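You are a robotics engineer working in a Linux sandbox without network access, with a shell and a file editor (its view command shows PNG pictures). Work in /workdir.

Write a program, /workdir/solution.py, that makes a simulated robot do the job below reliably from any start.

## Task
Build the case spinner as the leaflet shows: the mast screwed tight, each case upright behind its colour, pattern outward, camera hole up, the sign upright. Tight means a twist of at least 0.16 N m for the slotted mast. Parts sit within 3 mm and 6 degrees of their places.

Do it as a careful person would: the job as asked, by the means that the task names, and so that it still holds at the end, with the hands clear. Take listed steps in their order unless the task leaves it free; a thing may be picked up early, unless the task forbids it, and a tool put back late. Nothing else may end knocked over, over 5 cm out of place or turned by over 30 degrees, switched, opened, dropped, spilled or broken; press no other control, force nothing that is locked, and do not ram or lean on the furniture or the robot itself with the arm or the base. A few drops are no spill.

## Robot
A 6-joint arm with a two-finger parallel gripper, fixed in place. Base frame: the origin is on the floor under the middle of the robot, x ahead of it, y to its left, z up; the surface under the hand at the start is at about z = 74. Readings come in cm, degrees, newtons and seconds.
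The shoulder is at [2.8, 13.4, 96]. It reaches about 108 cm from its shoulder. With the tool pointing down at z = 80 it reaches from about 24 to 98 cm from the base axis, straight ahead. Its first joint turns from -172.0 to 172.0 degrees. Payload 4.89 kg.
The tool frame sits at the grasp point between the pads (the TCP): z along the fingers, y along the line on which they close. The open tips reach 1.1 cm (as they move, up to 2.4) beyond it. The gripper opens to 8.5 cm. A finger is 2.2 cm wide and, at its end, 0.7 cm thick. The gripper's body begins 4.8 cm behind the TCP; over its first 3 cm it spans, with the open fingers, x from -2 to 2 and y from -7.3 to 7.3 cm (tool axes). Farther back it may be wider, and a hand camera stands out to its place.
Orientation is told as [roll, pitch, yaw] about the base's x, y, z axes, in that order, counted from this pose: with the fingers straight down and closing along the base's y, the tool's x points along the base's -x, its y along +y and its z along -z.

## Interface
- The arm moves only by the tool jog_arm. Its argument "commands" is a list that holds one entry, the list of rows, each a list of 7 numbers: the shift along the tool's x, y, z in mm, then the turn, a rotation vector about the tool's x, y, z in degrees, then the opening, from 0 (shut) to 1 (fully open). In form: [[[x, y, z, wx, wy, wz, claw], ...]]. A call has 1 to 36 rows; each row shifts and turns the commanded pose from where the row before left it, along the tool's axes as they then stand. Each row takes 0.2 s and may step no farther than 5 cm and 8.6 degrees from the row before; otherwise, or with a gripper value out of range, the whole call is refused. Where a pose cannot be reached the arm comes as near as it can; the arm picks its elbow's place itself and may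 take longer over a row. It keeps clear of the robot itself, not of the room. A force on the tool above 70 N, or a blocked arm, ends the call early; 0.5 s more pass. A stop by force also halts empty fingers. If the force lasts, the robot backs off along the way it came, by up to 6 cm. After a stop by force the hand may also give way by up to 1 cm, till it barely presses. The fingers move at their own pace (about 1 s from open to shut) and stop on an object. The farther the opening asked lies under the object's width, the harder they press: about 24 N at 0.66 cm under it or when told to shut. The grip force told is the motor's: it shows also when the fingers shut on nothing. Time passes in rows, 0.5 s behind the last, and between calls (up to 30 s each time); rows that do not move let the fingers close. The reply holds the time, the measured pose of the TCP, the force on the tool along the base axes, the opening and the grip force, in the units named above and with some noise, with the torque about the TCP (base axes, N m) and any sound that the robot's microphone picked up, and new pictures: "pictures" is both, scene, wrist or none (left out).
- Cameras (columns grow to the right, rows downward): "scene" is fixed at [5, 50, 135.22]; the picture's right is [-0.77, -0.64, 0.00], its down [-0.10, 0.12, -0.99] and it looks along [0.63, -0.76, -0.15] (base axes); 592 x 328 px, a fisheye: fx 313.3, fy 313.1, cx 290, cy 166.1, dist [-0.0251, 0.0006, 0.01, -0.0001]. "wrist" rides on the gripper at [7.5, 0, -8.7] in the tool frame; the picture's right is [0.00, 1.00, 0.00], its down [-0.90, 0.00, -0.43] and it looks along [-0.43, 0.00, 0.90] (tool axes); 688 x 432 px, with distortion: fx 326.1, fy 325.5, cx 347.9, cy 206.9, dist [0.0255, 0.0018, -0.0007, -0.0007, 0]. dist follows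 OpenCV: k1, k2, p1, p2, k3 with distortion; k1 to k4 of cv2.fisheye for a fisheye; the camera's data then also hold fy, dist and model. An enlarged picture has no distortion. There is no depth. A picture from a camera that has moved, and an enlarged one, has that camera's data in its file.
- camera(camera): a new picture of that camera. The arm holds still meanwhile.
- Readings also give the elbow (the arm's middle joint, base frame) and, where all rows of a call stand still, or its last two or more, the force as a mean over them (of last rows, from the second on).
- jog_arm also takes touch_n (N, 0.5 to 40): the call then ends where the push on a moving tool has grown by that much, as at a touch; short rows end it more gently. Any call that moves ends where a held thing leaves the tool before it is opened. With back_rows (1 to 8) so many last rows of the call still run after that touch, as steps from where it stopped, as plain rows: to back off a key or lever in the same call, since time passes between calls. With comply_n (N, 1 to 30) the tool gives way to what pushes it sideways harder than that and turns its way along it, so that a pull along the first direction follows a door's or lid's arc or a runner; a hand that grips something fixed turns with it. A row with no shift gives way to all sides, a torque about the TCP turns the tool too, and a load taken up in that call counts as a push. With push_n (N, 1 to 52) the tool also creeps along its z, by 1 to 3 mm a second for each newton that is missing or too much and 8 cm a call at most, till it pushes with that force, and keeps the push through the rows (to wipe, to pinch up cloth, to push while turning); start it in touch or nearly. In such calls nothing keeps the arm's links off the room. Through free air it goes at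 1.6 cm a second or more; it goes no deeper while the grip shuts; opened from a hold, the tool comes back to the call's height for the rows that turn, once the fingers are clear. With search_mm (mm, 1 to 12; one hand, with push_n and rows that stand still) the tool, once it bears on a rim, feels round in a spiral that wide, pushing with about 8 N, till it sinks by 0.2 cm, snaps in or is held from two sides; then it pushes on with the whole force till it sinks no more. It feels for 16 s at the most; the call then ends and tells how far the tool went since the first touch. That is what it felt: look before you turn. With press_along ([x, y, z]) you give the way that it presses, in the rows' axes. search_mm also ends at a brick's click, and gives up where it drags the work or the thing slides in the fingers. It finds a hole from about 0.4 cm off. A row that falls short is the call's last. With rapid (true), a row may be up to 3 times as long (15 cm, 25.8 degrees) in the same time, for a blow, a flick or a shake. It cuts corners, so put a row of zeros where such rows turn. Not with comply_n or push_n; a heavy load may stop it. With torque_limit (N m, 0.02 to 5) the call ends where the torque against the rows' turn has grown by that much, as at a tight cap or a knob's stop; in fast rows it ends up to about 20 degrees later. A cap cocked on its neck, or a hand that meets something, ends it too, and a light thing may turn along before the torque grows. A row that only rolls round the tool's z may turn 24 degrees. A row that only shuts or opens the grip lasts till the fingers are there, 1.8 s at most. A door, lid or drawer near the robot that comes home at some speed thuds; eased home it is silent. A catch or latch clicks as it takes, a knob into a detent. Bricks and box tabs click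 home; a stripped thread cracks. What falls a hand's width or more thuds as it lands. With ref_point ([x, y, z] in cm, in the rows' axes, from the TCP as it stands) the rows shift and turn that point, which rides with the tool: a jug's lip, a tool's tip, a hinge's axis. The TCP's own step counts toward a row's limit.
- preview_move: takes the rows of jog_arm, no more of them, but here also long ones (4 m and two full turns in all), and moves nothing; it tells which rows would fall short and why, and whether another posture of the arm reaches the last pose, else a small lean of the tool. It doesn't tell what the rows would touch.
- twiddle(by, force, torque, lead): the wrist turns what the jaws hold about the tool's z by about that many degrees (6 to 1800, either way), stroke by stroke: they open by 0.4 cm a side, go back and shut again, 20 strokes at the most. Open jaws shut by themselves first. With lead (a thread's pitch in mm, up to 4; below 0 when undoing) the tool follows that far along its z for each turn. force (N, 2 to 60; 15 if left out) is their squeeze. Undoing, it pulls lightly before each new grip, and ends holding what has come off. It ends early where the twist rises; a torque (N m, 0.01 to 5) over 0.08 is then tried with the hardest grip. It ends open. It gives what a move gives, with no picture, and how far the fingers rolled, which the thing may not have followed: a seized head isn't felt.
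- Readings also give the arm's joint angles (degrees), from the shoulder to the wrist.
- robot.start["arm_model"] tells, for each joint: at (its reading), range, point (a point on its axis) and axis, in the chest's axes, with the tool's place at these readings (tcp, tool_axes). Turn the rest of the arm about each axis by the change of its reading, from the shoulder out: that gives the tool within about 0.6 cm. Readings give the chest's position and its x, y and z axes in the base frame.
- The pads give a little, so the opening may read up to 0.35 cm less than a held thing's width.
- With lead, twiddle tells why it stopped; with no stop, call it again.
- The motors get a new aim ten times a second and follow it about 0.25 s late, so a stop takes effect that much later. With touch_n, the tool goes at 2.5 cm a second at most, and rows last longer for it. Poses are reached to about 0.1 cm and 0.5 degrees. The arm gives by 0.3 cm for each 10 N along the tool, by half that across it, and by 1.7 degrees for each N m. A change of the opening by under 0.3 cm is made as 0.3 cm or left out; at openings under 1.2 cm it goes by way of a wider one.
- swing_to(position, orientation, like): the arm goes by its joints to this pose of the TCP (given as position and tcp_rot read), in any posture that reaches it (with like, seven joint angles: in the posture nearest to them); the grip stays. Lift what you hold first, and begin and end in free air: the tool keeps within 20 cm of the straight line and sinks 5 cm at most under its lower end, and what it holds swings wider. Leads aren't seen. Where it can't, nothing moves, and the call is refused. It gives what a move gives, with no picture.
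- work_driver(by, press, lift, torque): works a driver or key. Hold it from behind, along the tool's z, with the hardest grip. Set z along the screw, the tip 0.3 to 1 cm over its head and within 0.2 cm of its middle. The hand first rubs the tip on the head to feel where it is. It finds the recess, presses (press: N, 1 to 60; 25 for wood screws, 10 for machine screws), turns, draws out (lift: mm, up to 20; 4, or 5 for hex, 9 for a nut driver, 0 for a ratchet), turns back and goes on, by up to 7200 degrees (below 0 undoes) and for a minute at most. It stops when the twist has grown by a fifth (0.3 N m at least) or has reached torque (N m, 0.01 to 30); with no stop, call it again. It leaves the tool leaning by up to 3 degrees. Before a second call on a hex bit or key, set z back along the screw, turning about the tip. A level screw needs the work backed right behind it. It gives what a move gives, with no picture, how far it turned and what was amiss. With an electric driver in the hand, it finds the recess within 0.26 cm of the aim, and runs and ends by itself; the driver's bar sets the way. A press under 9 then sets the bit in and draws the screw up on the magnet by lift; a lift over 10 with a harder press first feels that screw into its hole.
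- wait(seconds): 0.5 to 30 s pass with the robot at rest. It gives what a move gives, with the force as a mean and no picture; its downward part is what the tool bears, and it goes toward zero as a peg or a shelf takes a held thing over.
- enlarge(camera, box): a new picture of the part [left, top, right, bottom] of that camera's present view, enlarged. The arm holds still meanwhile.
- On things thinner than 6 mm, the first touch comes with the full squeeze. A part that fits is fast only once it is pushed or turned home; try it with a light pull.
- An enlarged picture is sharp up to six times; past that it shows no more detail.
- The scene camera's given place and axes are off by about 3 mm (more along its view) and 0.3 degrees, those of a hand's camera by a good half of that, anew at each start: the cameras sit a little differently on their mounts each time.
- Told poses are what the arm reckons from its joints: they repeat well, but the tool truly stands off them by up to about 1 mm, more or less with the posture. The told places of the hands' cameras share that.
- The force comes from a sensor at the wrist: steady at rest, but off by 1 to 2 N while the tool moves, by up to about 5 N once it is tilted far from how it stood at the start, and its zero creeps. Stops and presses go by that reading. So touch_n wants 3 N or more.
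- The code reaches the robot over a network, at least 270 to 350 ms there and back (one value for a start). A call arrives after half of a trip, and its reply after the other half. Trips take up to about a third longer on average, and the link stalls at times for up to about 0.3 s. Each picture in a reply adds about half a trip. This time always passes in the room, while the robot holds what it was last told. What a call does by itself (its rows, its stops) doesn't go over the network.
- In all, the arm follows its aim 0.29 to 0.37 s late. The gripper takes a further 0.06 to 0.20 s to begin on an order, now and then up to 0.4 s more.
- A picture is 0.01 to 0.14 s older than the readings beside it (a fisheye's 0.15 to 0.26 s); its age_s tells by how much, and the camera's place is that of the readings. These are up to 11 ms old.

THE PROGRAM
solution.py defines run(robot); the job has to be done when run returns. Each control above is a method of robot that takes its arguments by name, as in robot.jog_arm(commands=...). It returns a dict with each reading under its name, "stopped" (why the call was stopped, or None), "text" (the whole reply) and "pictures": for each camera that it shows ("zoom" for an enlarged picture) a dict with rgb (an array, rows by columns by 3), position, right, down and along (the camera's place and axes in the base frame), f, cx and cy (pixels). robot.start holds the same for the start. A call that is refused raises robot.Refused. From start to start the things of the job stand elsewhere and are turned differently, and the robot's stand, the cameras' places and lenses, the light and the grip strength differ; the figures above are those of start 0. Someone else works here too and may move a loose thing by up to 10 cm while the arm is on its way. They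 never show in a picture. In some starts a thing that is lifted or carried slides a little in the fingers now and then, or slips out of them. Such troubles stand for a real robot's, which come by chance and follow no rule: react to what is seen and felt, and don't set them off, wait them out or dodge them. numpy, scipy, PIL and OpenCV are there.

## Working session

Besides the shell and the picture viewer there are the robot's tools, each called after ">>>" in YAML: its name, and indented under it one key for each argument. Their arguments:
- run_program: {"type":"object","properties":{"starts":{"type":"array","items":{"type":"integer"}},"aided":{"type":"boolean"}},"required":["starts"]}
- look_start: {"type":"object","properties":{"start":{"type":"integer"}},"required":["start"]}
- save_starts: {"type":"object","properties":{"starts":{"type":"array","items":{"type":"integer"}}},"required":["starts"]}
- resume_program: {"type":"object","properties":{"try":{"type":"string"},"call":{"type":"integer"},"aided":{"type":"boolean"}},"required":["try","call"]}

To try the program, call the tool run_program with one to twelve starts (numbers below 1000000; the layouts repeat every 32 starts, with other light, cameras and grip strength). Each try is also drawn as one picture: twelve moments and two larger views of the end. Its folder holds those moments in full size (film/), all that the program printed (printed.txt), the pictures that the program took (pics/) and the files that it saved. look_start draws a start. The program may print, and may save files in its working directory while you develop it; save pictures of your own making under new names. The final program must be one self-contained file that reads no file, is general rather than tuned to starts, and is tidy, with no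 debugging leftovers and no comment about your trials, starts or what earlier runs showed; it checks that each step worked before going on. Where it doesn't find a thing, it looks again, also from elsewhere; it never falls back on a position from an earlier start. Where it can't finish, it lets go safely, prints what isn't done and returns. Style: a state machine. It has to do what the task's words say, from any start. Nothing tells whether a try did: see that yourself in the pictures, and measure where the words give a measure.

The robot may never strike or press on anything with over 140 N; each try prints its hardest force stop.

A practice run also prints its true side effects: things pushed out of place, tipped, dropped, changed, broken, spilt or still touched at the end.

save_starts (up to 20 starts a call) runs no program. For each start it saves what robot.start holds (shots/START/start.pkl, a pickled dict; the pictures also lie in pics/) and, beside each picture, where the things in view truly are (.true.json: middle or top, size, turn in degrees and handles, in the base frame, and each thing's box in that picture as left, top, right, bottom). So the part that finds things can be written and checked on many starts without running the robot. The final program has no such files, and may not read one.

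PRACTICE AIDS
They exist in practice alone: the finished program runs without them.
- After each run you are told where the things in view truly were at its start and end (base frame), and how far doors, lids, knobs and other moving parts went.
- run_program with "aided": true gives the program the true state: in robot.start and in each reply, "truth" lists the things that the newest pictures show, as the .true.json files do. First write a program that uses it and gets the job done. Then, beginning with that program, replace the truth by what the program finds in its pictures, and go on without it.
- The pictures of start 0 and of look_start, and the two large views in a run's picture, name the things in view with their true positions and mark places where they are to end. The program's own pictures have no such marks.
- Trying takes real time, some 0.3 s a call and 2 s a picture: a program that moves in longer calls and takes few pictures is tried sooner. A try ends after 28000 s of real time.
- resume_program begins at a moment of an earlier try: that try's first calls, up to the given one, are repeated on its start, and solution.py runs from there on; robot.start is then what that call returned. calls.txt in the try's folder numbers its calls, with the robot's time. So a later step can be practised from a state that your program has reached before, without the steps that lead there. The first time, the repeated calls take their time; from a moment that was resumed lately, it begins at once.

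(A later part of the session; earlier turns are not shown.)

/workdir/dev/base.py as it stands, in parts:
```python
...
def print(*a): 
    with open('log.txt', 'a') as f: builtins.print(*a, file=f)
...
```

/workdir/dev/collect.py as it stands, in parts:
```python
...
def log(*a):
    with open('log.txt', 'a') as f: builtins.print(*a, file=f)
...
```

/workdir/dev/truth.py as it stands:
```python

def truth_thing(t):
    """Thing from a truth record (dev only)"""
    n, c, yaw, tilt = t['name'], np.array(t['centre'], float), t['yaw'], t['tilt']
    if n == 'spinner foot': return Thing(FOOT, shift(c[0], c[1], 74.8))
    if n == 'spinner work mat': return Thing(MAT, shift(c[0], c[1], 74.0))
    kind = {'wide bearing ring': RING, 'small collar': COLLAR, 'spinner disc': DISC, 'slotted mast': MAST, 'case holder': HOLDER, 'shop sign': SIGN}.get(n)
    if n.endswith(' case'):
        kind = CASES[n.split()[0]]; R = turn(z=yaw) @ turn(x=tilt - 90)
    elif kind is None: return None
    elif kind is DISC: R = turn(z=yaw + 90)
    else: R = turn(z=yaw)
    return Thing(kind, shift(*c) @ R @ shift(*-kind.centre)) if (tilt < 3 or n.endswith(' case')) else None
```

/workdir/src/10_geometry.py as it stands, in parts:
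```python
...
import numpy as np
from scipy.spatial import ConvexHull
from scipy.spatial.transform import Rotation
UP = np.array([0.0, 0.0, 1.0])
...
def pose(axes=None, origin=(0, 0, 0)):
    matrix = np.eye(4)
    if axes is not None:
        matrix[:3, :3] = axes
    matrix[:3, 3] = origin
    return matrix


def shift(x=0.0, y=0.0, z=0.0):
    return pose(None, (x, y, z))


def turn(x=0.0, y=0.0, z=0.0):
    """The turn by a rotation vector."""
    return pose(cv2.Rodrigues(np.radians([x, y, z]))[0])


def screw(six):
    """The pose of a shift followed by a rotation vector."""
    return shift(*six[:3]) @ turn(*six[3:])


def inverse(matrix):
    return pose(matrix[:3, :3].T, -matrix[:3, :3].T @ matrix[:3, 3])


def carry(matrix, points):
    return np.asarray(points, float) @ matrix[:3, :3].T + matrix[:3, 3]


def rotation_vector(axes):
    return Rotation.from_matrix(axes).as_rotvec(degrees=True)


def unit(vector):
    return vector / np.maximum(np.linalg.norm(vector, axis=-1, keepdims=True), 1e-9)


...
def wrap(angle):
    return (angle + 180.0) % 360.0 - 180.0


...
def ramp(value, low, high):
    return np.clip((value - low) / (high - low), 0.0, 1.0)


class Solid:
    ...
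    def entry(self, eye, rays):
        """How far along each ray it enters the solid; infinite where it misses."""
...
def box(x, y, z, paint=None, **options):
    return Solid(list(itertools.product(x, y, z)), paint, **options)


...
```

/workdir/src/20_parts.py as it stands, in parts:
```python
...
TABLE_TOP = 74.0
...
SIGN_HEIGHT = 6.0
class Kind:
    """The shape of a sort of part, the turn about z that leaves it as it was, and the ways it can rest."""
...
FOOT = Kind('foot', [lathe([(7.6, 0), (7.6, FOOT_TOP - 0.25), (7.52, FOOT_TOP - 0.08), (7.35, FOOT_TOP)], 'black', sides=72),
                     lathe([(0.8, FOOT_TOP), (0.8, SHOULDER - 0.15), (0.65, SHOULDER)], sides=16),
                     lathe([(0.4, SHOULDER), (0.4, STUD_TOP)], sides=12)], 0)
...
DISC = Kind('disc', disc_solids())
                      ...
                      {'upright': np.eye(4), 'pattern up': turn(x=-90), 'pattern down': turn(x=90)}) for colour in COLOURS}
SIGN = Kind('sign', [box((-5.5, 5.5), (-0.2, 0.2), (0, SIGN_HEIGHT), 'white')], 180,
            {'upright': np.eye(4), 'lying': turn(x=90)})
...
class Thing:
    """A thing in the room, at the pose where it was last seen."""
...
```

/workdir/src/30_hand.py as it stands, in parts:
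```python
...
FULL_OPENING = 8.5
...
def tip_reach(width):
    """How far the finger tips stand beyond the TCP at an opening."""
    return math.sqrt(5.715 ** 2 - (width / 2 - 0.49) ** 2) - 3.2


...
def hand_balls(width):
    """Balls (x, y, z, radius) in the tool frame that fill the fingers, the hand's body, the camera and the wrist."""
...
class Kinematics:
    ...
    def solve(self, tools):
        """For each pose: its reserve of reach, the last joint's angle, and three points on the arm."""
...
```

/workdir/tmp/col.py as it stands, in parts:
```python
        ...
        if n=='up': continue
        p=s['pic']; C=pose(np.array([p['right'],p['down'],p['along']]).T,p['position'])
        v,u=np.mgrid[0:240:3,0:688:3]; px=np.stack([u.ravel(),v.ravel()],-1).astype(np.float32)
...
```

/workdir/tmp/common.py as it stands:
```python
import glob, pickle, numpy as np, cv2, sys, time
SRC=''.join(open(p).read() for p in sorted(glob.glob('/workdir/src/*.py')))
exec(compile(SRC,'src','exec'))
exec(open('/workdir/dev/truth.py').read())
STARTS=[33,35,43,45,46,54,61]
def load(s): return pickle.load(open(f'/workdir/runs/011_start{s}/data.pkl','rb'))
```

```bash
cd /workdir && sed -i "s/t\['yaw'\], t\['tilt'\]/t.get('yaw', 0), t.get('tilt', 0)/" dev/truth.py && time python tmp/col.py; python - <<'E'
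exec(open('/workdir/tmp/common.py').read())
print([t for t in load(33)['truth'] if 'yaw' not in t or t['name']=='leaflet'])
E
```

```text
33 mat [-0.1  -0.08  4.82] [0.   0.   0.08] 104.0 142.0
35 mat [-0.06 -0.09  4.97] [0.   0.   0.07] 123.0 164.0
43 mat [-0.06 -0.13  4.83] [0.  0.  0.1] 97.0 148.0
45 mat [-0.13 -0.03  4.87] [0.01 0.   0.09] 103.0 149.0
46 mat [-0.06 -0.03  4.91] [0.   0.   0.07] 115.0 152.0
54 mat [-0.08 -0.06  4.78] [0.   0.   0.07] 104.0 132.0
61 mat [-0.05 -0.07  5.1 ] [0.   0.   0.08] 140.0 189.0
blue case:blue         hue [-40.  38. 104. 117. 121.] chroma [0.18 0.29 0.57 0.86 0.98] light [-0.84 -0.6  -0.4   0.06  0.44]
collar:black           hue [-3. 36. 43. 61. 92.] chroma [0.01 0.02 0.11 0.16 0.17] light [-1.89 -1.35 -0.6  -0.37 -0.26]
disc:blue              hue [ 64.  85. 110. 118. 121.] chroma [0.16 0.35 0.83 0.99 1.03] light [0.09 0.13 0.25 0.4  0.63]
disc:green             hue [-152. -151. -148. -143. -124.] chroma [0.04 0.18 0.96 1.17 1.23] light [-0.06 -0.02  0.07  0.4   0.61]
disc:orange            hue [-65. -62. -54. -30.  47.] chroma [0.09 0.5  1.2  1.59 1.78] light [0.35 0.41 0.51 0.61 0.65]
disc:pink              hue [26. 27. 28. 34. 45.] chroma [0.17 0.36 0.79 0.88 0.91] light [0.35 0.42 0.55 0.66 0.72]
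disc:white             hue [13. 16. 22. 51. 55.] chroma [0.07 0.08 0.11 0.12 0.13] light [0.32 0.4  0.54 0.64 0.71]
foot:black             hue [34. 36. 40. 44. 48.] chroma [0.11 0.12 0.14 0.16 0.17] light [-0.97 -0.76 -0.42 -0.24 -0.17]
green case:green       hue [-151. -149. -140.  -79.  -43.] chroma [0.16 0.34 0.72 1.16 1.24] light [-1.06 -0.83 -0.6   0.06  0.53]
holder:purple          hue [17. 32. 40. 42. 42.] chroma [0.35 0.46 0.64 0.91 1.09] light [-2.   -1.42 -0.81 -0.33 -0.08]
mast:black             hue [-16.   9.  40.  48.  59.] chroma [0.03 0.06 0.12 0.14 0.24] light [-3.18 -1.85 -1.23 -0.37 -0.22]
mast:metal             hue [-115.    8.   43.  116.  164.] chroma [0.01 0.01 0.04 0.12 0.21] light [-0.6  -0.5  -0.36 -0.22 -0.13]
mat:mat                hue [-174. -156.    0.  132.  173.] chroma [0.   0.   0.01 0.02 0.12] light [-0.68 -0.29  0.    0.12  0.18]
orange case:orange     hue [-60. -57. -50. -40. -31.] chroma [0.37 0.59 1.09 1.4  1.59] light [-0.74 -0.49 -0.17  0.36  0.6 ]
pink case:pink         hue [-47. -27.  20.  24.  31.] chroma [0.3  0.45 0.68 0.9  0.94] light [-0.65 -0.44 -0.2   0.19  0.56]
ring:yellow            hue [-72. -67. -61. -52. -24.] chroma [0.07 0.49 0.71 0.96 1.07] light [-0.83 -0.4   0.44  0.55  0.6 ]
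sign:white             hue [-49. -31.  -5.  21.  33.] chroma [0.11 0.13 0.18 0.46 0.63] light [-0.83 -0.65 -0.3  -0.05  0.3 ]
table:wood             hue [-45. -43. -39. -33.  40.] chroma [0.29 0.32 0.36 0.4  0.63] light [-0.32  0.06  0.31  0.44  0.5 ]
[{'name': 'leaflet', 'centre': [99.0, 11.5, 87.3], 'size': [42.0, 19.3, 26.5], 'yaw': -90.0, 'tilt': 0, 'foot_top_z': [74.0, 100.5]}, {'name': 'blue polishing cloth', 'centre': [95.8, 62.4, 75.8], 'corners': [[88.6, 67.8, 74.3], [95.7, 52.3, 74.1], [105.0, 57.0, 74.9], [101.2, 70.4, 74.1]], 'top_z': 79.8, 'own_corners': [[89.9, 69.7, 74.9], [93.7, 61.5, 74.1], [94.6, 56.9, 74.4], [101.2, 70.4, 74.1]], 'lies_open': 0.26}]
real	0m3.830s
user	0m7.169s
sys	0m0.208s
```

```bash
cd /workdir && cat > src/40_sight.py <<'E'


# --------------------------------------------------------------------------
# Seeing
# --------------------------------------------------------------------------

# Hue range, and the chroma at which a pixel begins to count, both taken against the mat's colour.
HUES = {'blue': (80, 135, 0.2), 'green': (-168, -120, 0.17), 'orange': (-70, -42, 0.5), 'pink': (8, 33, 0.26),
        'purple': (29, 56, 0.24), 'yellow': (-85, -51, 0.33)}


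def log_colours(rgb):
    """Red and blue against green, and the brightness, as logarithms."""
    levels = np.log(rgb + 4.0)
    return levels[..., 0] - levels[..., 1], levels[..., 2] - levels[..., 1], levels.max(-1)


def sample(image, pixels):
    pixels = pixels.astype(np.float32)
    return cv2.remap(image, pixels[..., 0], pixels[..., 1], cv2.INTER_LINEAR, borderMode=cv2.BORDER_CONSTANT)


def told_place(picture):
    axes = np.array([picture['right'], picture['down'], picture['along']]).T
    return pose(Rotation.from_matrix(axes).as_matrix(), picture['position'])


class Camera:
    """The hand camera: its told place on the tool, how far it truly sits off that, and the mat's colour in it."""

    def __init__(self, picture, tool):
        self.mount = inverse(tool) @ told_place(picture)
        self.error = np.eye(4)
        self.tint = None

    def learn_tint(self, view):
        """Takes the commonest dull colour on the table in front of the robot for the mat's."""
        spots = np.mgrid[45:95, -30:50, TABLE_TOP:TABLE_TOP + 1].reshape(3, -1).T
        pixels = view.project(spots)
        red, blue, _ = log_colours(sample(view.rgb, pixels[None, view.shows(pixels)])[0])
        counts, reds, blues = np.histogram2d(red, blue, 30, [(-0.3, 0.1), (-0.3, 0.2)])
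        i, j = np.unravel_index(cv2.blur(counts, (3, 3)).argmax(), counts.shape)
        alike = np.hypot(red - reds[i:i + 2].mean(), blue - blues[j:j + 2].mean()) < 0.04
        self.tint = np.median(red[alike]), np.median(blue[alike])

    def learn_mount(self, views):
        """Parts the told place on the tool from the steady offset between the arm's and the camera's readings."""
        terms = np.vstack([np.hstack([view.reading[:3, :3], np.eye(3)]) for view in views])
        offsets = np.hstack([(view.told - view.reading)[:3, 3] for view in views])
        turns = Rotation.from_matrix([view.reading[:3, :3].T @ view.told[:3, :3] for view in views])
        self.mount = pose(turns.mean().as_matrix(), np.linalg.lstsq(terms, offsets, rcond=None)[0][:3])


class View:
    """One picture of the hand camera."""

    def __init__(self, picture, camera, reading, width):
        self.camera, self.reading, self.told = camera, reading, told_place(picture)
        self.rgb = cv2.GaussianBlur(picture['rgb'].astype(np.float32), (0, 0), 0.6)
        self.focal = np.array([picture['f'], picture.get('fy', picture['f'])])
        self.centre = np.array([picture['cx'], picture['cy']])
        self.bulge = picture.get('dist', np.zeros(4))[:4]
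        self.maps = {}
        clear = np.zeros(self.rgb.shape[:2], np.uint8)
        clear[2:-2, 2:-2] = 1
        fingers = hand_balls(width)
        fingers = fingers[fingers[:, 2] > -9]
        centres = carry(self.tool, fingers[:, :3])
        depths = carry(inverse(self.eye), centres)[:, 2]
        for pixel, depth, radius in zip(self.project(centres), depths, fingers[:, 3]):
            if depth > 2:
                cv2.circle(clear, tuple(map(int, pixel)), int(self.focal[0] * (radius + 0.22) / depth), 0, -1)
        self.clear = clear

    @property
    def eye(self):
        return self.told @ self.camera.error

    @property
    def tool(self):
        return self.told @ inverse(self.camera.mount)

    def project(self, points):
        local = carry(inverse(self.eye), points)
        flat = np.clip(local[..., :2] / np.maximum(local[..., 2:], 1e-3), -4, 4)
        x, y = flat[..., 0], flat[..., 1]
        k1, k2, p1, p2 = self.bulge
        square = x * x + y * y
        gain = 1 + square * (k1 + k2 * square) + 2 * (p1 * y + p2 * x)
        return np.stack([x * gain + p2 * square, y * gain + p1 * square], -1) * self.focal + self.centre

    def shows(self, pixels):
        """Which pixels lie in the picture and are not covered by the fingers."""
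        height, width = self.clear.shape
        return self.clear[np.clip(pixels[..., 1], 0, height - 1).astype(int),
                          np.clip(pixels[..., 0], 0, width - 1).astype(int)] > 0

    def paint(self, name):
        """How much each pixel looks like a paint, from 0 to 1."""
        if not self.maps:
            red, blue, light = log_colours(cv2.GaussianBlur(self.rgb, (0, 0), 0.6))
            red, blue = red - self.camera.tint[0], blue - self.camera.tint[1]
            chroma = np.hypot(red, blue)
            on_mat = light[(chroma < 0.03) & (self.clear > 0)]
            light = light - (np.percentile(on_mat, 60) if len(on_mat) > 2000 else np.percentile(light, 55))
            self.maps = {'hue': np.degrees(np.arctan2(blue, red)), 'chroma': chroma, 'light': light,
                         'grey': 0.77 * red + 0.64 * blue, 'warm': 0.64 * red - 0.77 * blue}
        if name not in self.maps:
            self.maps[name] = self.likeness(name, *(self.maps[key] for key in ('hue', 'chroma', 'light', 'grey', 'warm')))
        return self.maps[name]

    @staticmethod
    def likeness(name, hue, chroma, light, grey, warm):
        if name in HUES:
            low, high, least = HUES[name]
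            return ramp(hue, low - 4, low + 4) * ramp(-hue, -high - 4, -high + 4) * ramp(chroma, least, least + 0.15)
        dull = ramp(-chroma, -0.32, -0.22)
        if name == 'mat':
            return ramp(-chroma, -0.08, -0.04) * ramp(light, -1.2, -0.8)
        if name == 'white':
            return dull * ramp(light, -0.05, 0.25) * np.maximum(ramp(chroma, 0.03, 0.07), ramp(light, 0.25, 0.35))
        if name == 'paper':
            return dull * ramp(chroma, 0.05, 0.09) * ramp(light, -1.1, -0.8)
        if name == 'metal':
            return dull * ramp(-light, -0.3, 0.1) * np.maximum(ramp(-light, 0.1, 0.3), ramp(chroma, 0.02, 0.06))
        neutral = ramp(grey, 0.04, 0.09) * ramp(-np.abs(warm), -0.14, -0.07) * ramp(-light, -0.1, 0.1)
        return dull * np.maximum(neutral, ramp(-light, 0.9, 1.3))


def first_hits(things, eye, rays):
    """For each ray: how far it goes, and the paint that it meets."""
    depths, paints = np.full(len(rays), np.inf), np.full(len(rays), None)

    def passing(centre, radius, directions):
        return centre @ centre - np.maximum(directions @ centre, 0) ** 2 < radius ** 2

    for thing in things:
        if not passing(thing.middle - eye, thing.kind.radius, rays).any():
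            continue
        local_eye, local_rays = carry(inverse(thing.pose), eye), rays @ thing.pose[:3, :3]
        for solid in thing.kind.solids:
            near = np.flatnonzero(passing(solid.centre - local_eye, solid.radius, local_rays))
            if len(near):
                entries = solid.entry(local_eye, local_rays[near])
                is_first = entries < depths[near]
                depths[near[is_first]], paints[near[is_first]] = entries[is_first], solid.paint
    return depths, paints


def outline(thing, view, others):
    """Points on the visible outlines of a thing's painted solids, with outward normals in the picture and paints."""
    eye = view.eye
    points, tangents, paints = [], [], []
    for solid in thing.kind.solids:
        corners = carry(thing.pose, solid.points)
        if solid.paint is None or ((corners - eye[:3, 3]) @ eye[:3, 2]).min() < 2:
            continue
        local = carry(inverse(eye), corners)
        flat = local[:, :2] / local[:, 2:] * view.focal
        loop = cv2.convexHull(flat.astype(np.float32), returnPoints=False)[:, 0]
        after = np.roll(loop, -1)
        lengths = np.linalg.norm(flat[after] - flat[loop], axis=1)
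        ends = np.cumsum(lengths)
        marks = np.arange(1.0, ends[-1], max(3.0, ends[-1] / 110))
        side = np.searchsorted(ends, marks)
        steps = (corners[after] - corners[loop])[side]
        points.append(corners[after][side] - steps * ((ends[side] - marks) / lengths[side])[:, None])
        tangents.append(unit(steps))
        paints += [solid.paint] * len(marks)
    if not paints:
        return np.zeros((0, 3)), np.zeros((0, 2)), np.array([], object)
    points, tangents, paints = np.vstack(points), np.vstack(tangents), np.array(paints, object)
    pixels = view.project(points)
    along = unit(view.project(points + 0.02 * tangents) - pixels)
    normals = np.stack([along[:, 1], -along[:, 0]], -1)
    keep = view.shows(pixels + 3 * normals) & view.shows(pixels - 3 * normals)
    points, tangents, normals, paints = points[keep], tangents[keep], normals[keep], paints[keep]
    reach = np.linalg.norm(points - eye[:3, 3], axis=1)
    rays = (points - eye[:3, 3]) / reach[:, None]
    outward = unit(np.cross(tangents, rays)) / view.focal[0]
    depths, met = first_hits([thing, *others], eye[:3, 3], unit(np.vstack([rays - 1.0 * outward, rays + 2.5 * outward])))
    (inner, outer), (inner_paint, outer_paint) = np.split(depths, 2), np.split(met, 2)
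    keep = ((inner_paint == paints) & (inner > reach - 2 * thing.kind.radius)
            & (outer_paint != paints) & (outer > reach - 0.5))
    return points[keep], normals[keep], paints[keep]


def find_edges(view, pixels, normals, paints, radius):
    """Along each normal: the offset of the likeliest border of the paint, and how clear it is from 0 to 1."""
    offsets = np.arange(-radius - 3, radius + 4)
    lines = pixels[:, None] + offsets[None, :, None] * normals[:, None]
    aside = normals[:, None, ::-1] * (1, -1)
    colours = sum(sample(view.rgb, lines + step * aside) for step in (-1, 0, 1)) / 3
    likeness = np.zeros(lines.shape[:2])
    for paint in set(paints):
        likeness[paints == paint] = sample(view.paint(paint), lines[paints == paint])
    slope = np.linalg.norm(colours[:, 4:-2] - colours[:, 2:-4], axis=-1)
    contrast = slope / (colours[:, 3:-3].mean(-1) + 25)
    inside = np.maximum(likeness[:, 1:-5], likeness[:, 2:-4])
    outside = np.minimum(likeness[:, 5:-1], likeness[:, 6:])
    border = np.where((paints == 'metal')[:, None], 0.2 + 0.5 * inside, inside * (1 - 0.9 * outside))
    clarity = ramp(contrast, 0.03, 0.16) * border
    clarity[:, 1:-1] *= (slope[:, 1:-1] >= slope[:, :-2]) & (slope[:, 1:-1] >= slope[:, 2:])
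    clarity[:, [0, -1]] = 0
    clarity *= view.shows(lines[:, 3:-3])
    appeal = clarity * np.sqrt(np.minimum(contrast, 0.6)) * np.exp(-0.7 * (offsets[3:-3] / radius) ** 2)
    rows, best = np.arange(len(pixels)), np.clip(appeal.argmax(1), 1, 2 * radius - 1)
    before, peak, after = (slope[rows, best + step] for step in (-1, 0, 1))
    return best - radius + np.clip(0.5 * (after - before) / (2 * peak - before - after + 1e-6), -0.5, 0.5), clarity[rows, best]


class Match:
    """The outline of a thing in one view, paired with the edges found near it."""

    def __init__(self, thing, view, others, reach):
        self.thing, self.view = thing, view
        points, self.normals, paints = outline(thing, view, others)
        self.points = carry(inverse(thing.pose), points)
        self.scale = view.focal[0] / max(5.0, math.dist(thing.middle, view.eye[:3, 3]))
        self.radius = int(np.clip(reach * self.scale, 3, 30))
        self.edges, self.clarity = view.project(points), np.zeros(len(points))
        if len(points):
            offsets, self.clarity = find_edges(view, self.edges, self.normals, paints, self.radius)
            self.edges = self.edges + offsets[:, None] * self.normals

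    def misses(self):
        return ((self.edges - self.view.project(carry(self.thing.pose, self.points))) * self.normals).sum(1)

    def hits(self):
        return ramp(self.clarity, 0.1, 0.4) * ramp(-np.abs(self.misses()), -1.4 - 0.05 * self.scale, -0.7)

    def equations(self, slack):
        """Weighted misses, and how they change as the thing and as the camera is shifted and turned."""
        eye, points, misses = self.view.eye, carry(self.thing.pose, self.points), self.misses()
        local = carry(inverse(eye), points)
        pull = np.c_[self.normals, -(self.normals * local[:, :2]).sum(1) / local[:, 2]] * self.view.focal[0] / local[:, 2:]
        in_room = pull @ eye[:3, :3].T
        by_thing = np.c_[in_room, np.radians(np.cross(points - self.thing.middle, in_room))]
        by_camera = -np.c_[pull, np.radians(np.cross(local, pull))]
        weights = np.sqrt(self.clarity * min(1.0, 40 / len(points))) / (1 + (misses / max(0.8, slack * self.radius)) ** 2)
        return misses * weights, by_thing * weights[:, None], by_camera * weights[:, None]


def adjust(things, views, others, spread, axes=np.eye(3), reaches=(1.2, 0.6, 0.3, 0.15), camera=None):
    """Moves things, and a camera if one is given, until their outlines lie on the edges in the views.

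    The spread tells how far a thing may be off in shift and turn, along the given axes.
    """
    frame = np.kron(np.eye(2), axes)
    stiffness = [frame @ np.diag(1 / np.square(spread)) @ frame.T] * len(things)
    if camera:
        stiffness.append(np.diag(1 / np.square([0.2, 0.2, 0.2, 0.25, 0.25, 0.25])))
    prior = block_diag(*stiffness)
    moved, matches, normal = np.zeros(len(prior)), [], prior
    for reach in reaches:
        matches = [Match(thing, view, [other for other in others if other is not thing], reach)
                   for thing in things for view in views]
        matches = [match for match in matches if len(match.points) >= 4]
        for slack in (1.0, 0.5, 0.25):
            normal, right = prior.copy(), -prior @ moved
            for match in matches:
                misses, by_thing, by_camera = match.equations(slack)
                terms, first = np.zeros((len(misses), len(prior))), 6 * things.index(match.thing)
                terms[:, first:first + 6] = by_thing
                if camera:
                    terms[:, -6:] = by_camera
                normal += terms.T @ terms
                right += terms.T @ misses
            step = np.linalg.solve(normal, right)
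            moved += step
            for thing, six in zip(things, step.reshape(-1, 6)):
                thing.pose = shift(*thing.middle) @ screw(six) @ shift(*-thing.middle) @ thing.pose
            if camera:
                camera.error = camera.error @ screw(step[-6:])
    return matches, np.sqrt(np.diag(np.linalg.inv(normal)))


class Fit:
    """A thing fitted to views, and how well they bear it out."""

    def __init__(self, thing, views, others, spread, **options):
        self.thing = Thing(thing.kind, thing.pose)
        self.pose_before = thing.pose
        matches, self.doubt = adjust([self.thing], views, [other for other in others if other is not thing], spread, **options)
        self.pose = self.thing.pose
        self.count = sum(len(match.points) for match in matches)
        self.support = sum(match.hits().sum() for match in matches) / (self.count + 8)


class Hull:
    """How well the views agree that a paint fills the space over an area of the table."""
    PITCH = 0.5

    def __init__(self, views, low, high, floor):
        self.views, self.layers = views, {}
        x, y = np.mgrid[low[0]:high[0]:self.PITCH, low[1]:high[1]:self.PITCH]
        self.ground = np.stack([x, y, floor(x, y)], -1)

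    def layer(self, paint, height):
        key = paint, round(height, 1)
        if key not in self.layers:
            total, count = 0.0, 0.0
            for view in self.views:
                pixels = view.project(self.ground + height * UP)
                shown = view.shows(pixels)
                total, count = total + shown * sample(view.paint(paint), pixels), count + shown
            self.layers[key] = ((total / np.maximum(count, 1)) ** 2).astype(np.float32)
        return self.layers[key]

    def scores(self, kind, placed):
        """For each spot: how well the part, placed over it like this, fills the hull and ends where that ends."""
        painted = [solid for solid in kind.solids if solid.paint]
        heights = carry(placed, np.vstack([solid.points for solid in painted]))[:, 2]
        low, high = heights.min(), heights.max()
        levels = [high - 0.1] if high - low < 1.3 else np.linspace(low + 0.4, high - 0.4, min(5, 2 + int((high - low) / 3)))
        size = math.ceil((kind.radius + 1.5) / self.PITCH)
        x, y = np.mgrid[-size:size + 1, -size:size + 1] * self.PITCH
        total, count = 0.0, 0
        for level in levels:
            spots = carry(inverse(placed), np.stack([x, y, 0 * x + level], -1))
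            paints = np.full(x.shape, None)
            for solid in painted:
                paints[(spots @ solid.planes[:, :3].T + solid.planes[:, 3]).max(-1) < 0.18] = solid.paint
            for paint in set(paints.flat) - {None}:
                inside = (paints == paint).astype(np.uint8)
                rim = cv2.dilate(inside, np.ones((7, 7), np.uint8)) - cv2.dilate(inside, np.ones((3, 3), np.uint8))
                weight = 0.3 if paint == 'metal' else 1.0
                template = weight * (inside / inside.sum() - 0.8 * rim / rim.sum())
                total = total + cv2.filter2D(self.layer(paint, level), -1, template, borderType=cv2.BORDER_CONSTANT)
                count += weight
        return total / count

    def guesses(self, kind, most):
        """The likeliest poses of a part, the best first."""
        found = []
        for rest, placed in kind.rests.items():
            period = kind.period if rest == 'upright' else 360
            for yaw in np.arange(0, max(period, 1), min(15.0, 90 / kind.radius)):
                scores = self.scores(kind, turn(z=yaw) @ placed)
                is_peak = (scores >= cv2.dilate(scores, np.ones((9, 9), np.uint8))) & (scores > 0.12)
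                found += [(score, rest, yaw, spot) for score, spot in zip(scores[is_peak], self.ground[is_peak])]
        kept = []
        for score, rest, yaw, spot in sorted(found, key=lambda guess: -guess[0]):
            if not any(rest == r and abs(wrap(yaw - y)) < 50 and math.dist(spot, s) < 3.5 for r, y, s in kept):
                kept.append((rest, yaw, spot))
            if len(kept) == most:
                break
        return [shift(*spot) @ turn(z=yaw) @ kind.rests[rest] for rest, yaw, spot in kept]
E
sed -i 's/^from scipy.spatial import ConvexHull/from scipy.linalg import block_diag\nfrom scipy.spatial import ConvexHull/' src/10_geometry.py
python - <<'E'
import re
p='/workdir/src/20_parts.py'; s=open(p).read()
s=s.replace("SIGN = Kind('sign', [box((-5.5, 5.5), (-0.2, 0.2), (0, SIGN_HEIGHT), 'white')], 180,","SIGN = Kind('sign', [box((-5.5, 5.5), (-0.2, 0.2), (SIGN_HEIGHT - 0.02, SIGN_HEIGHT), 'white'),\n                     box((-5.49, 5.49), (-0.19, 0.19), (0, SIGN_HEIGHT - 0.02), 'paper')], 180,")
open(p,'w').write(s)
E
cat >> tmp/common.py <<'E'
np.set_printoptions(suppress=True,linewidth=220,precision=2)
def views_of(D):
    S=D['shots']; cam=Camera(S['over']['pic'],S['over']['tool'])
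    V={n:View(s['pic'],cam,s['tool'],s['width']) for n,s in S.items() if n!='up'}
    cam.learn_tint(V['over']); cam.learn_mount(list(V.values()))
    return cam,V
def draw(view,things,others=None,reach=0.3,sc=2):
    im=cv2.resize(np.clip(view.rgb,0,255).astype(np.uint8)[...,::-1],None,fx=sc,fy=sc,interpolation=cv2.INTER_CUBIC)
    edge=cv2.morphologyEx(cv2.resize(view.clear,None,fx=sc,fy=sc),cv2.MORPH_GRADIENT,np.ones((2,2)))>0; im[edge]=(255,255,0)
    for t in things:
        m=Match(t,view,[o for o in (others or things) if o is not t],reach)
        if not len(m.points): continue
        for p,h in zip(view.project(carry(t.pose,m.points)),m.hits()):
            cv2.circle(im,tuple(np.round((p+.5)*sc-.5).astype(int).tolist()),1,(0,255,0) if h>.5 else (0,0,255),-1)
    return np.ascontiguousarray(im[::-1,::-1])
E
cat > tmp/t1.py <<'E'
exec(open('/workdir/tmp/common.py').read())
for st in STARTS:
    D=load(st); cam,V=views_of(D)
    T=[t for t in map(truth_thing,D['truth']) if t]
    G=[Thing(t.kind,t.pose) for t in T]
    get=lambda k:[t for t in G if t.kind is k]
    t0=time.time()
    m,doubt=adjust(get(DISC)+get(FOOT),list(V.values()),G,(1,1,.1,.2,.2,5),camera=cam)
    print(st,'tint',np.round(cam.tint,2),'mount',cam.mount[:3,3],'err',cam.error[:3,3],rotation_vector(cam.error[:3,:3]),'doubt',doubt[-6:],round(time.time()-t0,1))
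    out=[]
    for t,g in zip(T,G):
        f=Fit(g,[V[n] for n in V if n[0]=='s'],G,(1,1,.5,3,3,10))
        d=f.pose@inverse(t.pose); out.append(f'{g.kind.name[:6]:6s} {f.thing.middle-t.middle} {rotation_vector(d[:3,:3]).round(1)} {f.support:.2f} {f.count}'); g.pose=f.pose
    if st in(33,61): print('\n'.join(out))
    if st==33: cv2.imwrite('/workdir/tmp/a.png',np.vstack([draw(V['s4'],G),draw(V['g1'],G)]))
E
python tmp/t1.py
```

```text
33 tint [-0.1  -0.08] mount [ 7.51  0.01 -8.69] err [ 0.12 -0.02 -0.28] [-0.28  0.1   0.09] doubt [0.02 0.03 0.04 0.03 0.03 0.02] 1.7
ring   [ 0.11 -0.06  0.04] [ 0.3 -0.3 -3.9] 0.77 257
collar [ 0.13 -0.07  0.02] [-0.7 -0.1  1.1] 0.90 106
holder [0.04 0.25 0.06] [ 6.5  1.4 -0.2] 0.57 538
orange [ 0.15 -0.06  0.02] [-0.2 -0.3 -0.3] 0.48 671
holder [ 0.06 -0.1  -0.04] [ 0.7 -1.3 -0.5] 0.64 531
green  [ 0.36 -0.09  0.05] [-0.2 -2.2  0.1] 0.60 622
blue c [ 0.33 -0.04  0.08] [ 0.  -2.2  0.1] 0.56 549
holder [ 0.13 -0.08 -0.04] [0.1 0.4 0.1] 0.63 431
pink c [ 0.22 -0.07  0.28] [ 0.4 -2.4  0.5] 0.56 732
disc   [ 0.15 -0.05 -0.07] [-0.2  0.3  0. ] 0.82 1155
sign   [ 0.18 -0.08  0.01] [-0.4 -1.2 -0.1] 0.81 479
mast   [ 0.11 -0.08 -0.02] [-0.   0.1 -4. ] 0.83 518
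foot   [ 0.16 -0.07  0.05] [-0.1  0.6  8.4] 0.98 672
mat    [ 0.2   0.01 -0.12] [-0.1  0.3 -0. ] 0.81 396
35 tint [-0.06 -0.08] mount [ 7.51  0.   -8.7 ] err [ 0.   -0.18  0.57] [ 0.08  0.07 -0.04] doubt [0.02 0.03 0.04 0.02 0.03 0.02] 1.3
43 tint [-0.06 -0.13] mount [ 7.51  0.01 -8.67] err [ 0.14 -0.02 -0.28] [ 0.07 -0.02 -0.11] doubt [0.02 0.03 0.04 0.03 0.03 0.02] 1.0
45 tint [-0.12 -0.02] mount [ 7.52 -0.01 -8.65] err [-0.05 -0.05 -0.1 ] [-0.28  0.    0.18] doubt [0.02 0.03 0.04 0.03 0.03 0.02] 1.0
46 tint [-0.05 -0.03] mount [ 7.51  0.   -8.68] err [-0.01 -0.08 -0.1 ] [-0.25  0.31  0.03] doubt [0.02 0.03 0.04 0.03 0.03 0.02] 1.0
54 tint [-0.08 -0.06] mount [ 7.5  -0.   -8.72] err [-0.05 -0.   -0.09] [-0.06  0.02 -0.  ] doubt [0.02 0.03 0.04 0.03 0.03 0.02] 1.3
61 tint [-0.05 -0.07] mount [ 7.51  0.   -8.67] err [-0.   -0.06 -0.25] [-0.26  0.14  0.04] doubt [0.02 0.03 0.04 0.03 0.03 0.02] 0.9
ring   [0.04 0.09 0.07] [ 2.4  0.1 13.1] 0.73 187
collar [ 0.04  0.09 -0.01] [-1.   0.8  0.1] 0.90 103
holder [ 0.    0.04 -0.15] [ 1.7 -0.5  0.4] 0.59 532
orange [0.1  0.09 0.05] [-0.1 -0.3 -0.9] 0.41 692
green  [ 0.28 -0.01 -0.02] [-0.2 -2.2 -0.2] 0.55 622
holder [-0.05  0.01 -0.02] [-1.5  0.6  0.7] 0.48 377
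blue c [0.27 0.12 0.06] [ 0.  -2.2 -0.1] 0.54 550
holder [0.07 0.08 0.05] [-0.5 -1.  -0.5] 0.70 410
pink c [0.12 0.01 0.27] [-0.1 -2.2  0.9] 0.51 791
disc   [0.04 0.14 0.02] [-0.1 -0.4 -0.5] 0.72 1173
sign   [0.08 0.03 0.  ] [-0.3 -1.5 -0.1] 0.75 475
foot   [ 0.08  0.09 -0.01] [-0.3  0.5  3.7] 0.92 680
mat    [ 0.12  0.17 -0.17] [-0.1  0.3 -0.1] 0.71 375
```

View /workdir/tmp/a.png

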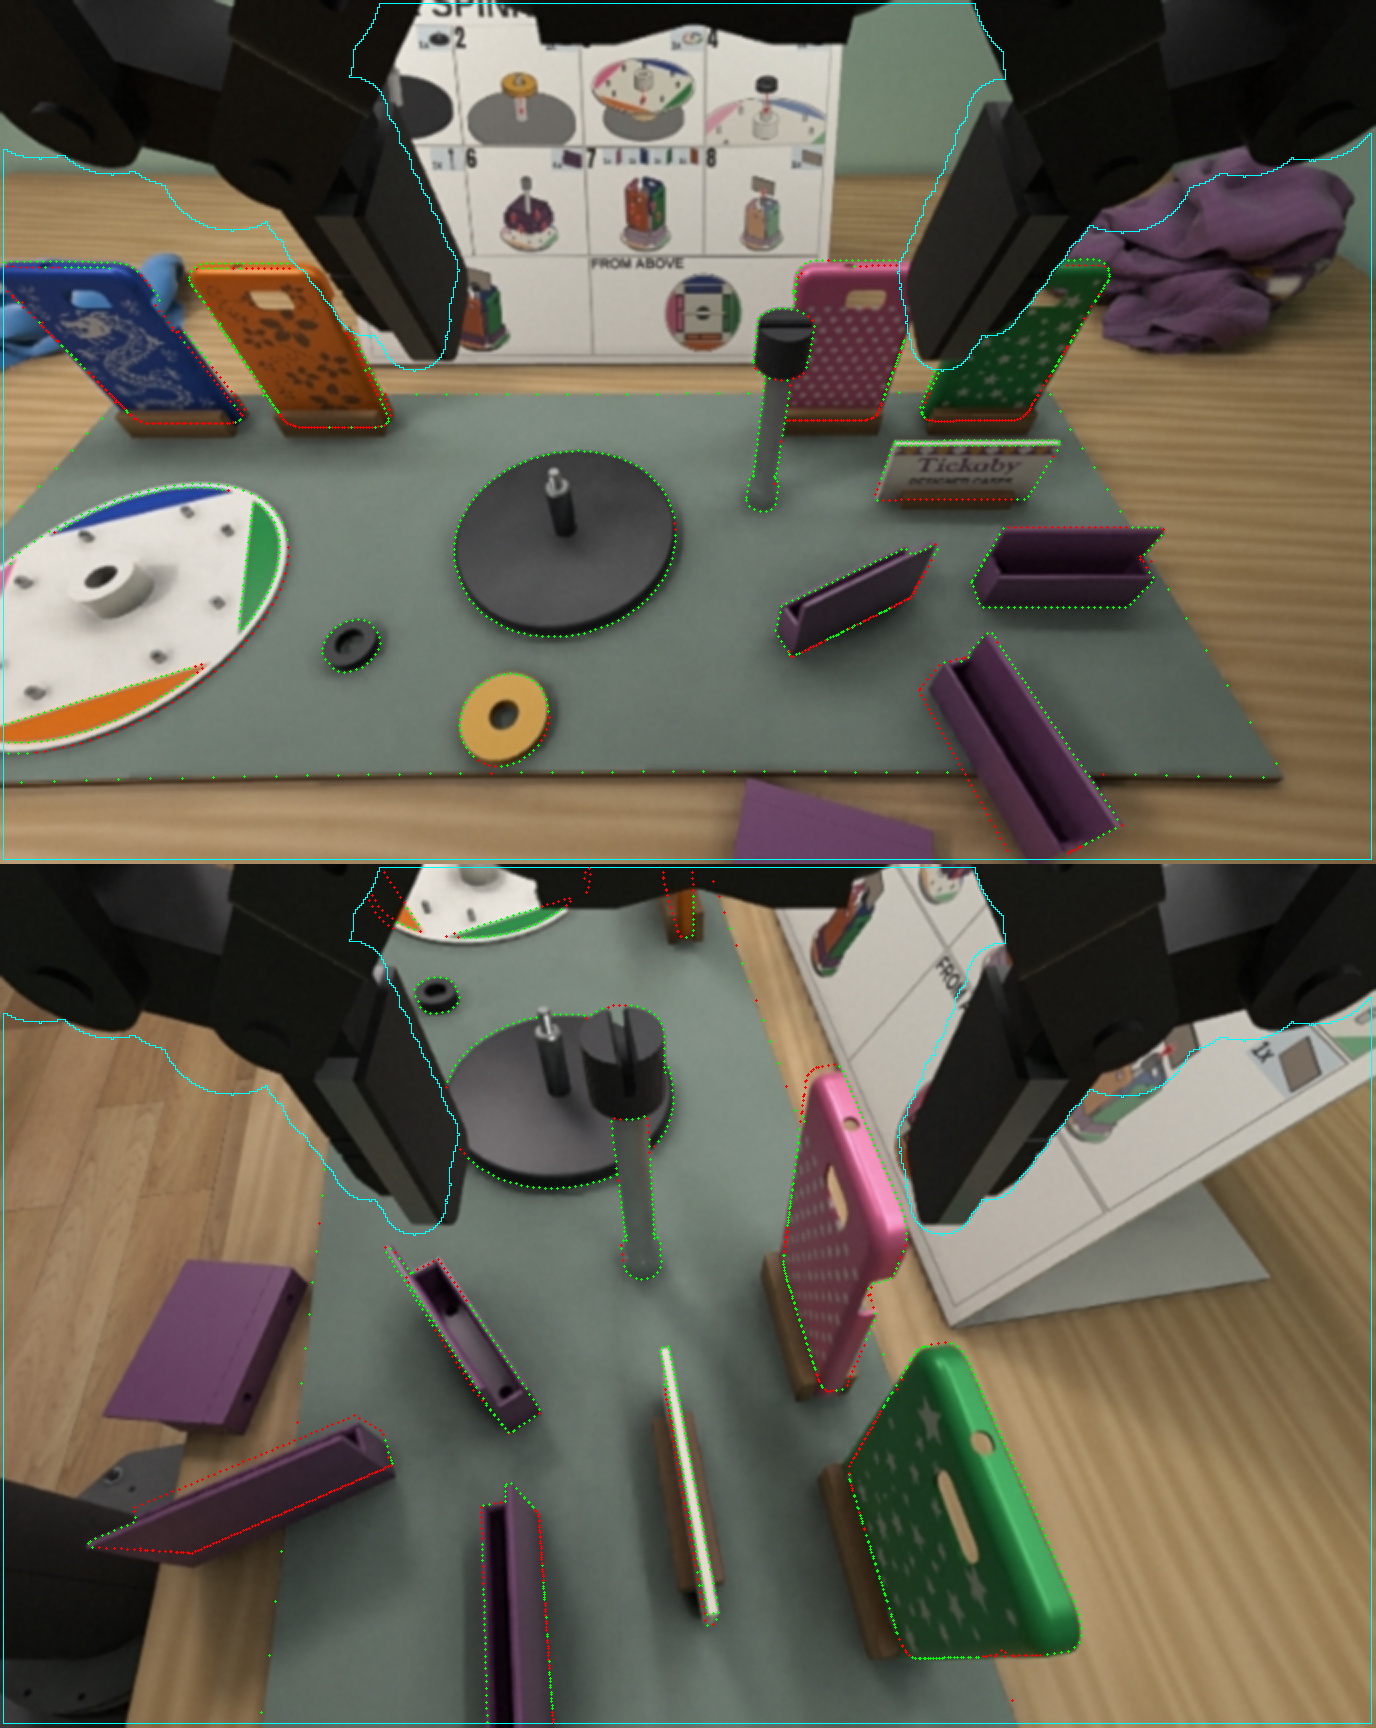

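```bash
cd /workdir && cat > tmp/t2.py <<'E'
exec(open('/workdir/tmp/common.py').read())
D=load(33); cam,V=views_of(D)
ims=[]
for n,p in (('g1','purple'),('s5','purple'),('g1','black'),('s4','yellow')):
    ims.append(cv2.cvtColor((V[n].paint(p)*255).astype(np.uint8),cv2.COLOR_GRAY2BGR)[::-1,::-1])
for n in ('g1','s5'):
    h=V[n].maps['hue']; c=V[n].maps['chroma']
    im=cv2.applyColorMap(np.clip((h+10)/70*255,0,255).astype(np.uint8),cv2.COLORMAP_JET); im[c<0.24]=0; ims.append(im[::-1,::-1])
cv2.imwrite('/workdir/tmp/a.png',np.vstack([np.hstack(ims[i:i+2]) for i in range(0,len(ims),2)]))
E
python tmp/t2.py
```

```text
(no output)
```

View /workdir/tmp/a.png

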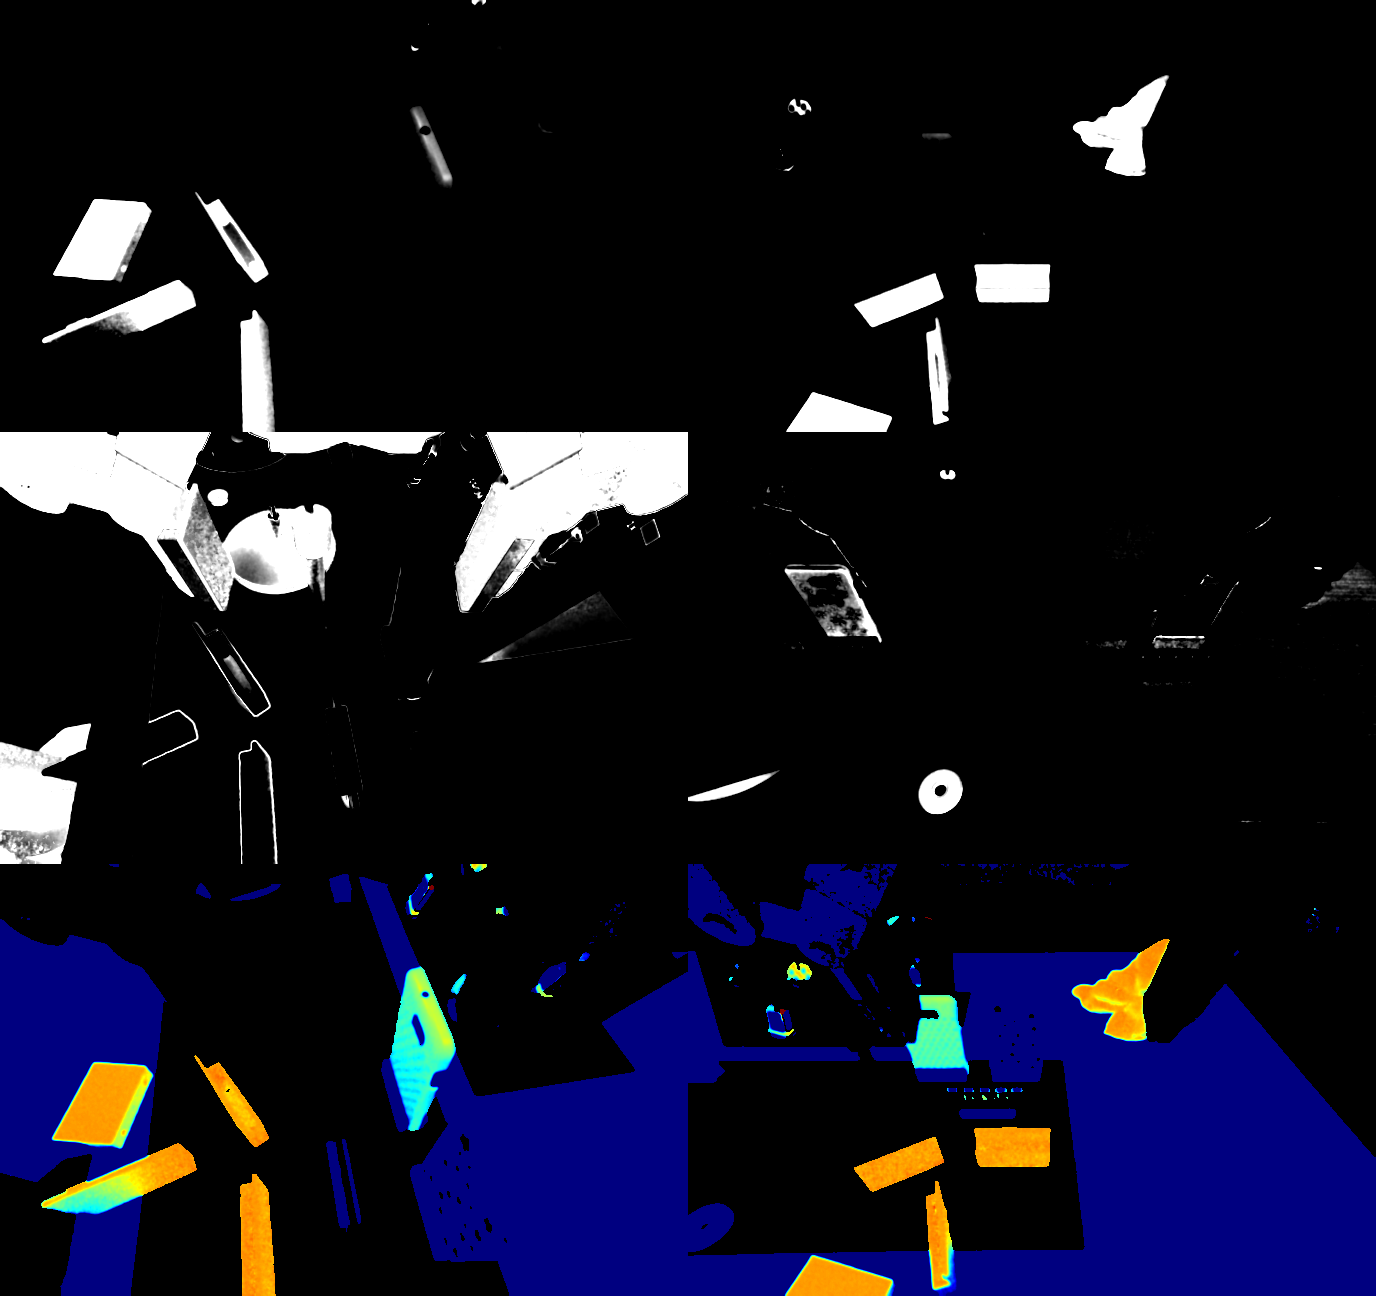

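```bash
cd /workdir && python - <<'E'
p='/workdir/src/40_sight.py'; s=open(p).read()
s=s.replace("'purple': (29, 56, 0.24)","'purple': (2, 56, 0.2)").replace("'pink': (8, 33, 0.26)","'pink': (-5, 35, 0.26)")
s=s.replace("ramp(-light, -0.1, 0.1)\n","ramp(-light, -0.2, 0.05)\n")
s=s.replace("""        fingers = hand_balls(width)
        fingers = fingers[fingers[:, 2] > -9]
""","""        fingers = hand_balls(min(FULL_OPENING, width))
        fingers = fingers[(fingers[:, 2] > -9) & (fingers[:, 0] < 3)]
""")
open(p,'w').write(s)
E
cat > tmp/t3.py <<'E'
exec(open('/workdir/tmp/common.py').read())
ims=[]
for f in ('wo','wc','h1'):
    r=pickle.load(open(f'/workdir/tmp/{f}.pkl','rb')); p=r['pictures']['wrist']
    w=r['arm']['width'] if 'arm' in r else r.get('width',0); print(w)
    T=told_place(p); N=pose(np.array([[0,1,0],[-np.cos(np.radians(25.49)),0,-np.sin(np.radians(25.49))],[-np.sin(np.radians(25.49)),0,np.cos(np.radians(25.49))]]).T,(7.5,0,-8.7))
    cam=Camera(p,T@inverse(N)); v=View(p,cam,T@inverse(N),w)
    im=np.clip((p['rgb']/255.)**0.5*255,0,255).astype(np.uint8)[...,::-1]; im=cv2.resize(im,None,fx=2,fy=2,interpolation=cv2.INTER_CUBIC)
    edge=cv2.morphologyEx(cv2.resize(v.clear,None,fx=2,fy=2),cv2.MORPH_GRADIENT,np.ones((2,2)))>0; im[edge]=(0,0,255)
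    for s in (-1,1):
        for x in (-1.1,1.1):
            for dy in (0,0.7):
                q=v.project(carry(v.tool,(x,s*(w/2+dy),tip_reach(w)))); cv2.circle(im,tuple((q*2).astype(int).tolist()),2,(0,255,0),-1)
    ims.append(im[440:][::-1,::-1])
cv2.imwrite('/workdir/tmp/a.png',np.vstack(ims))
E
python tmp/t3.py
```

```text
8.52
1.56
0
```

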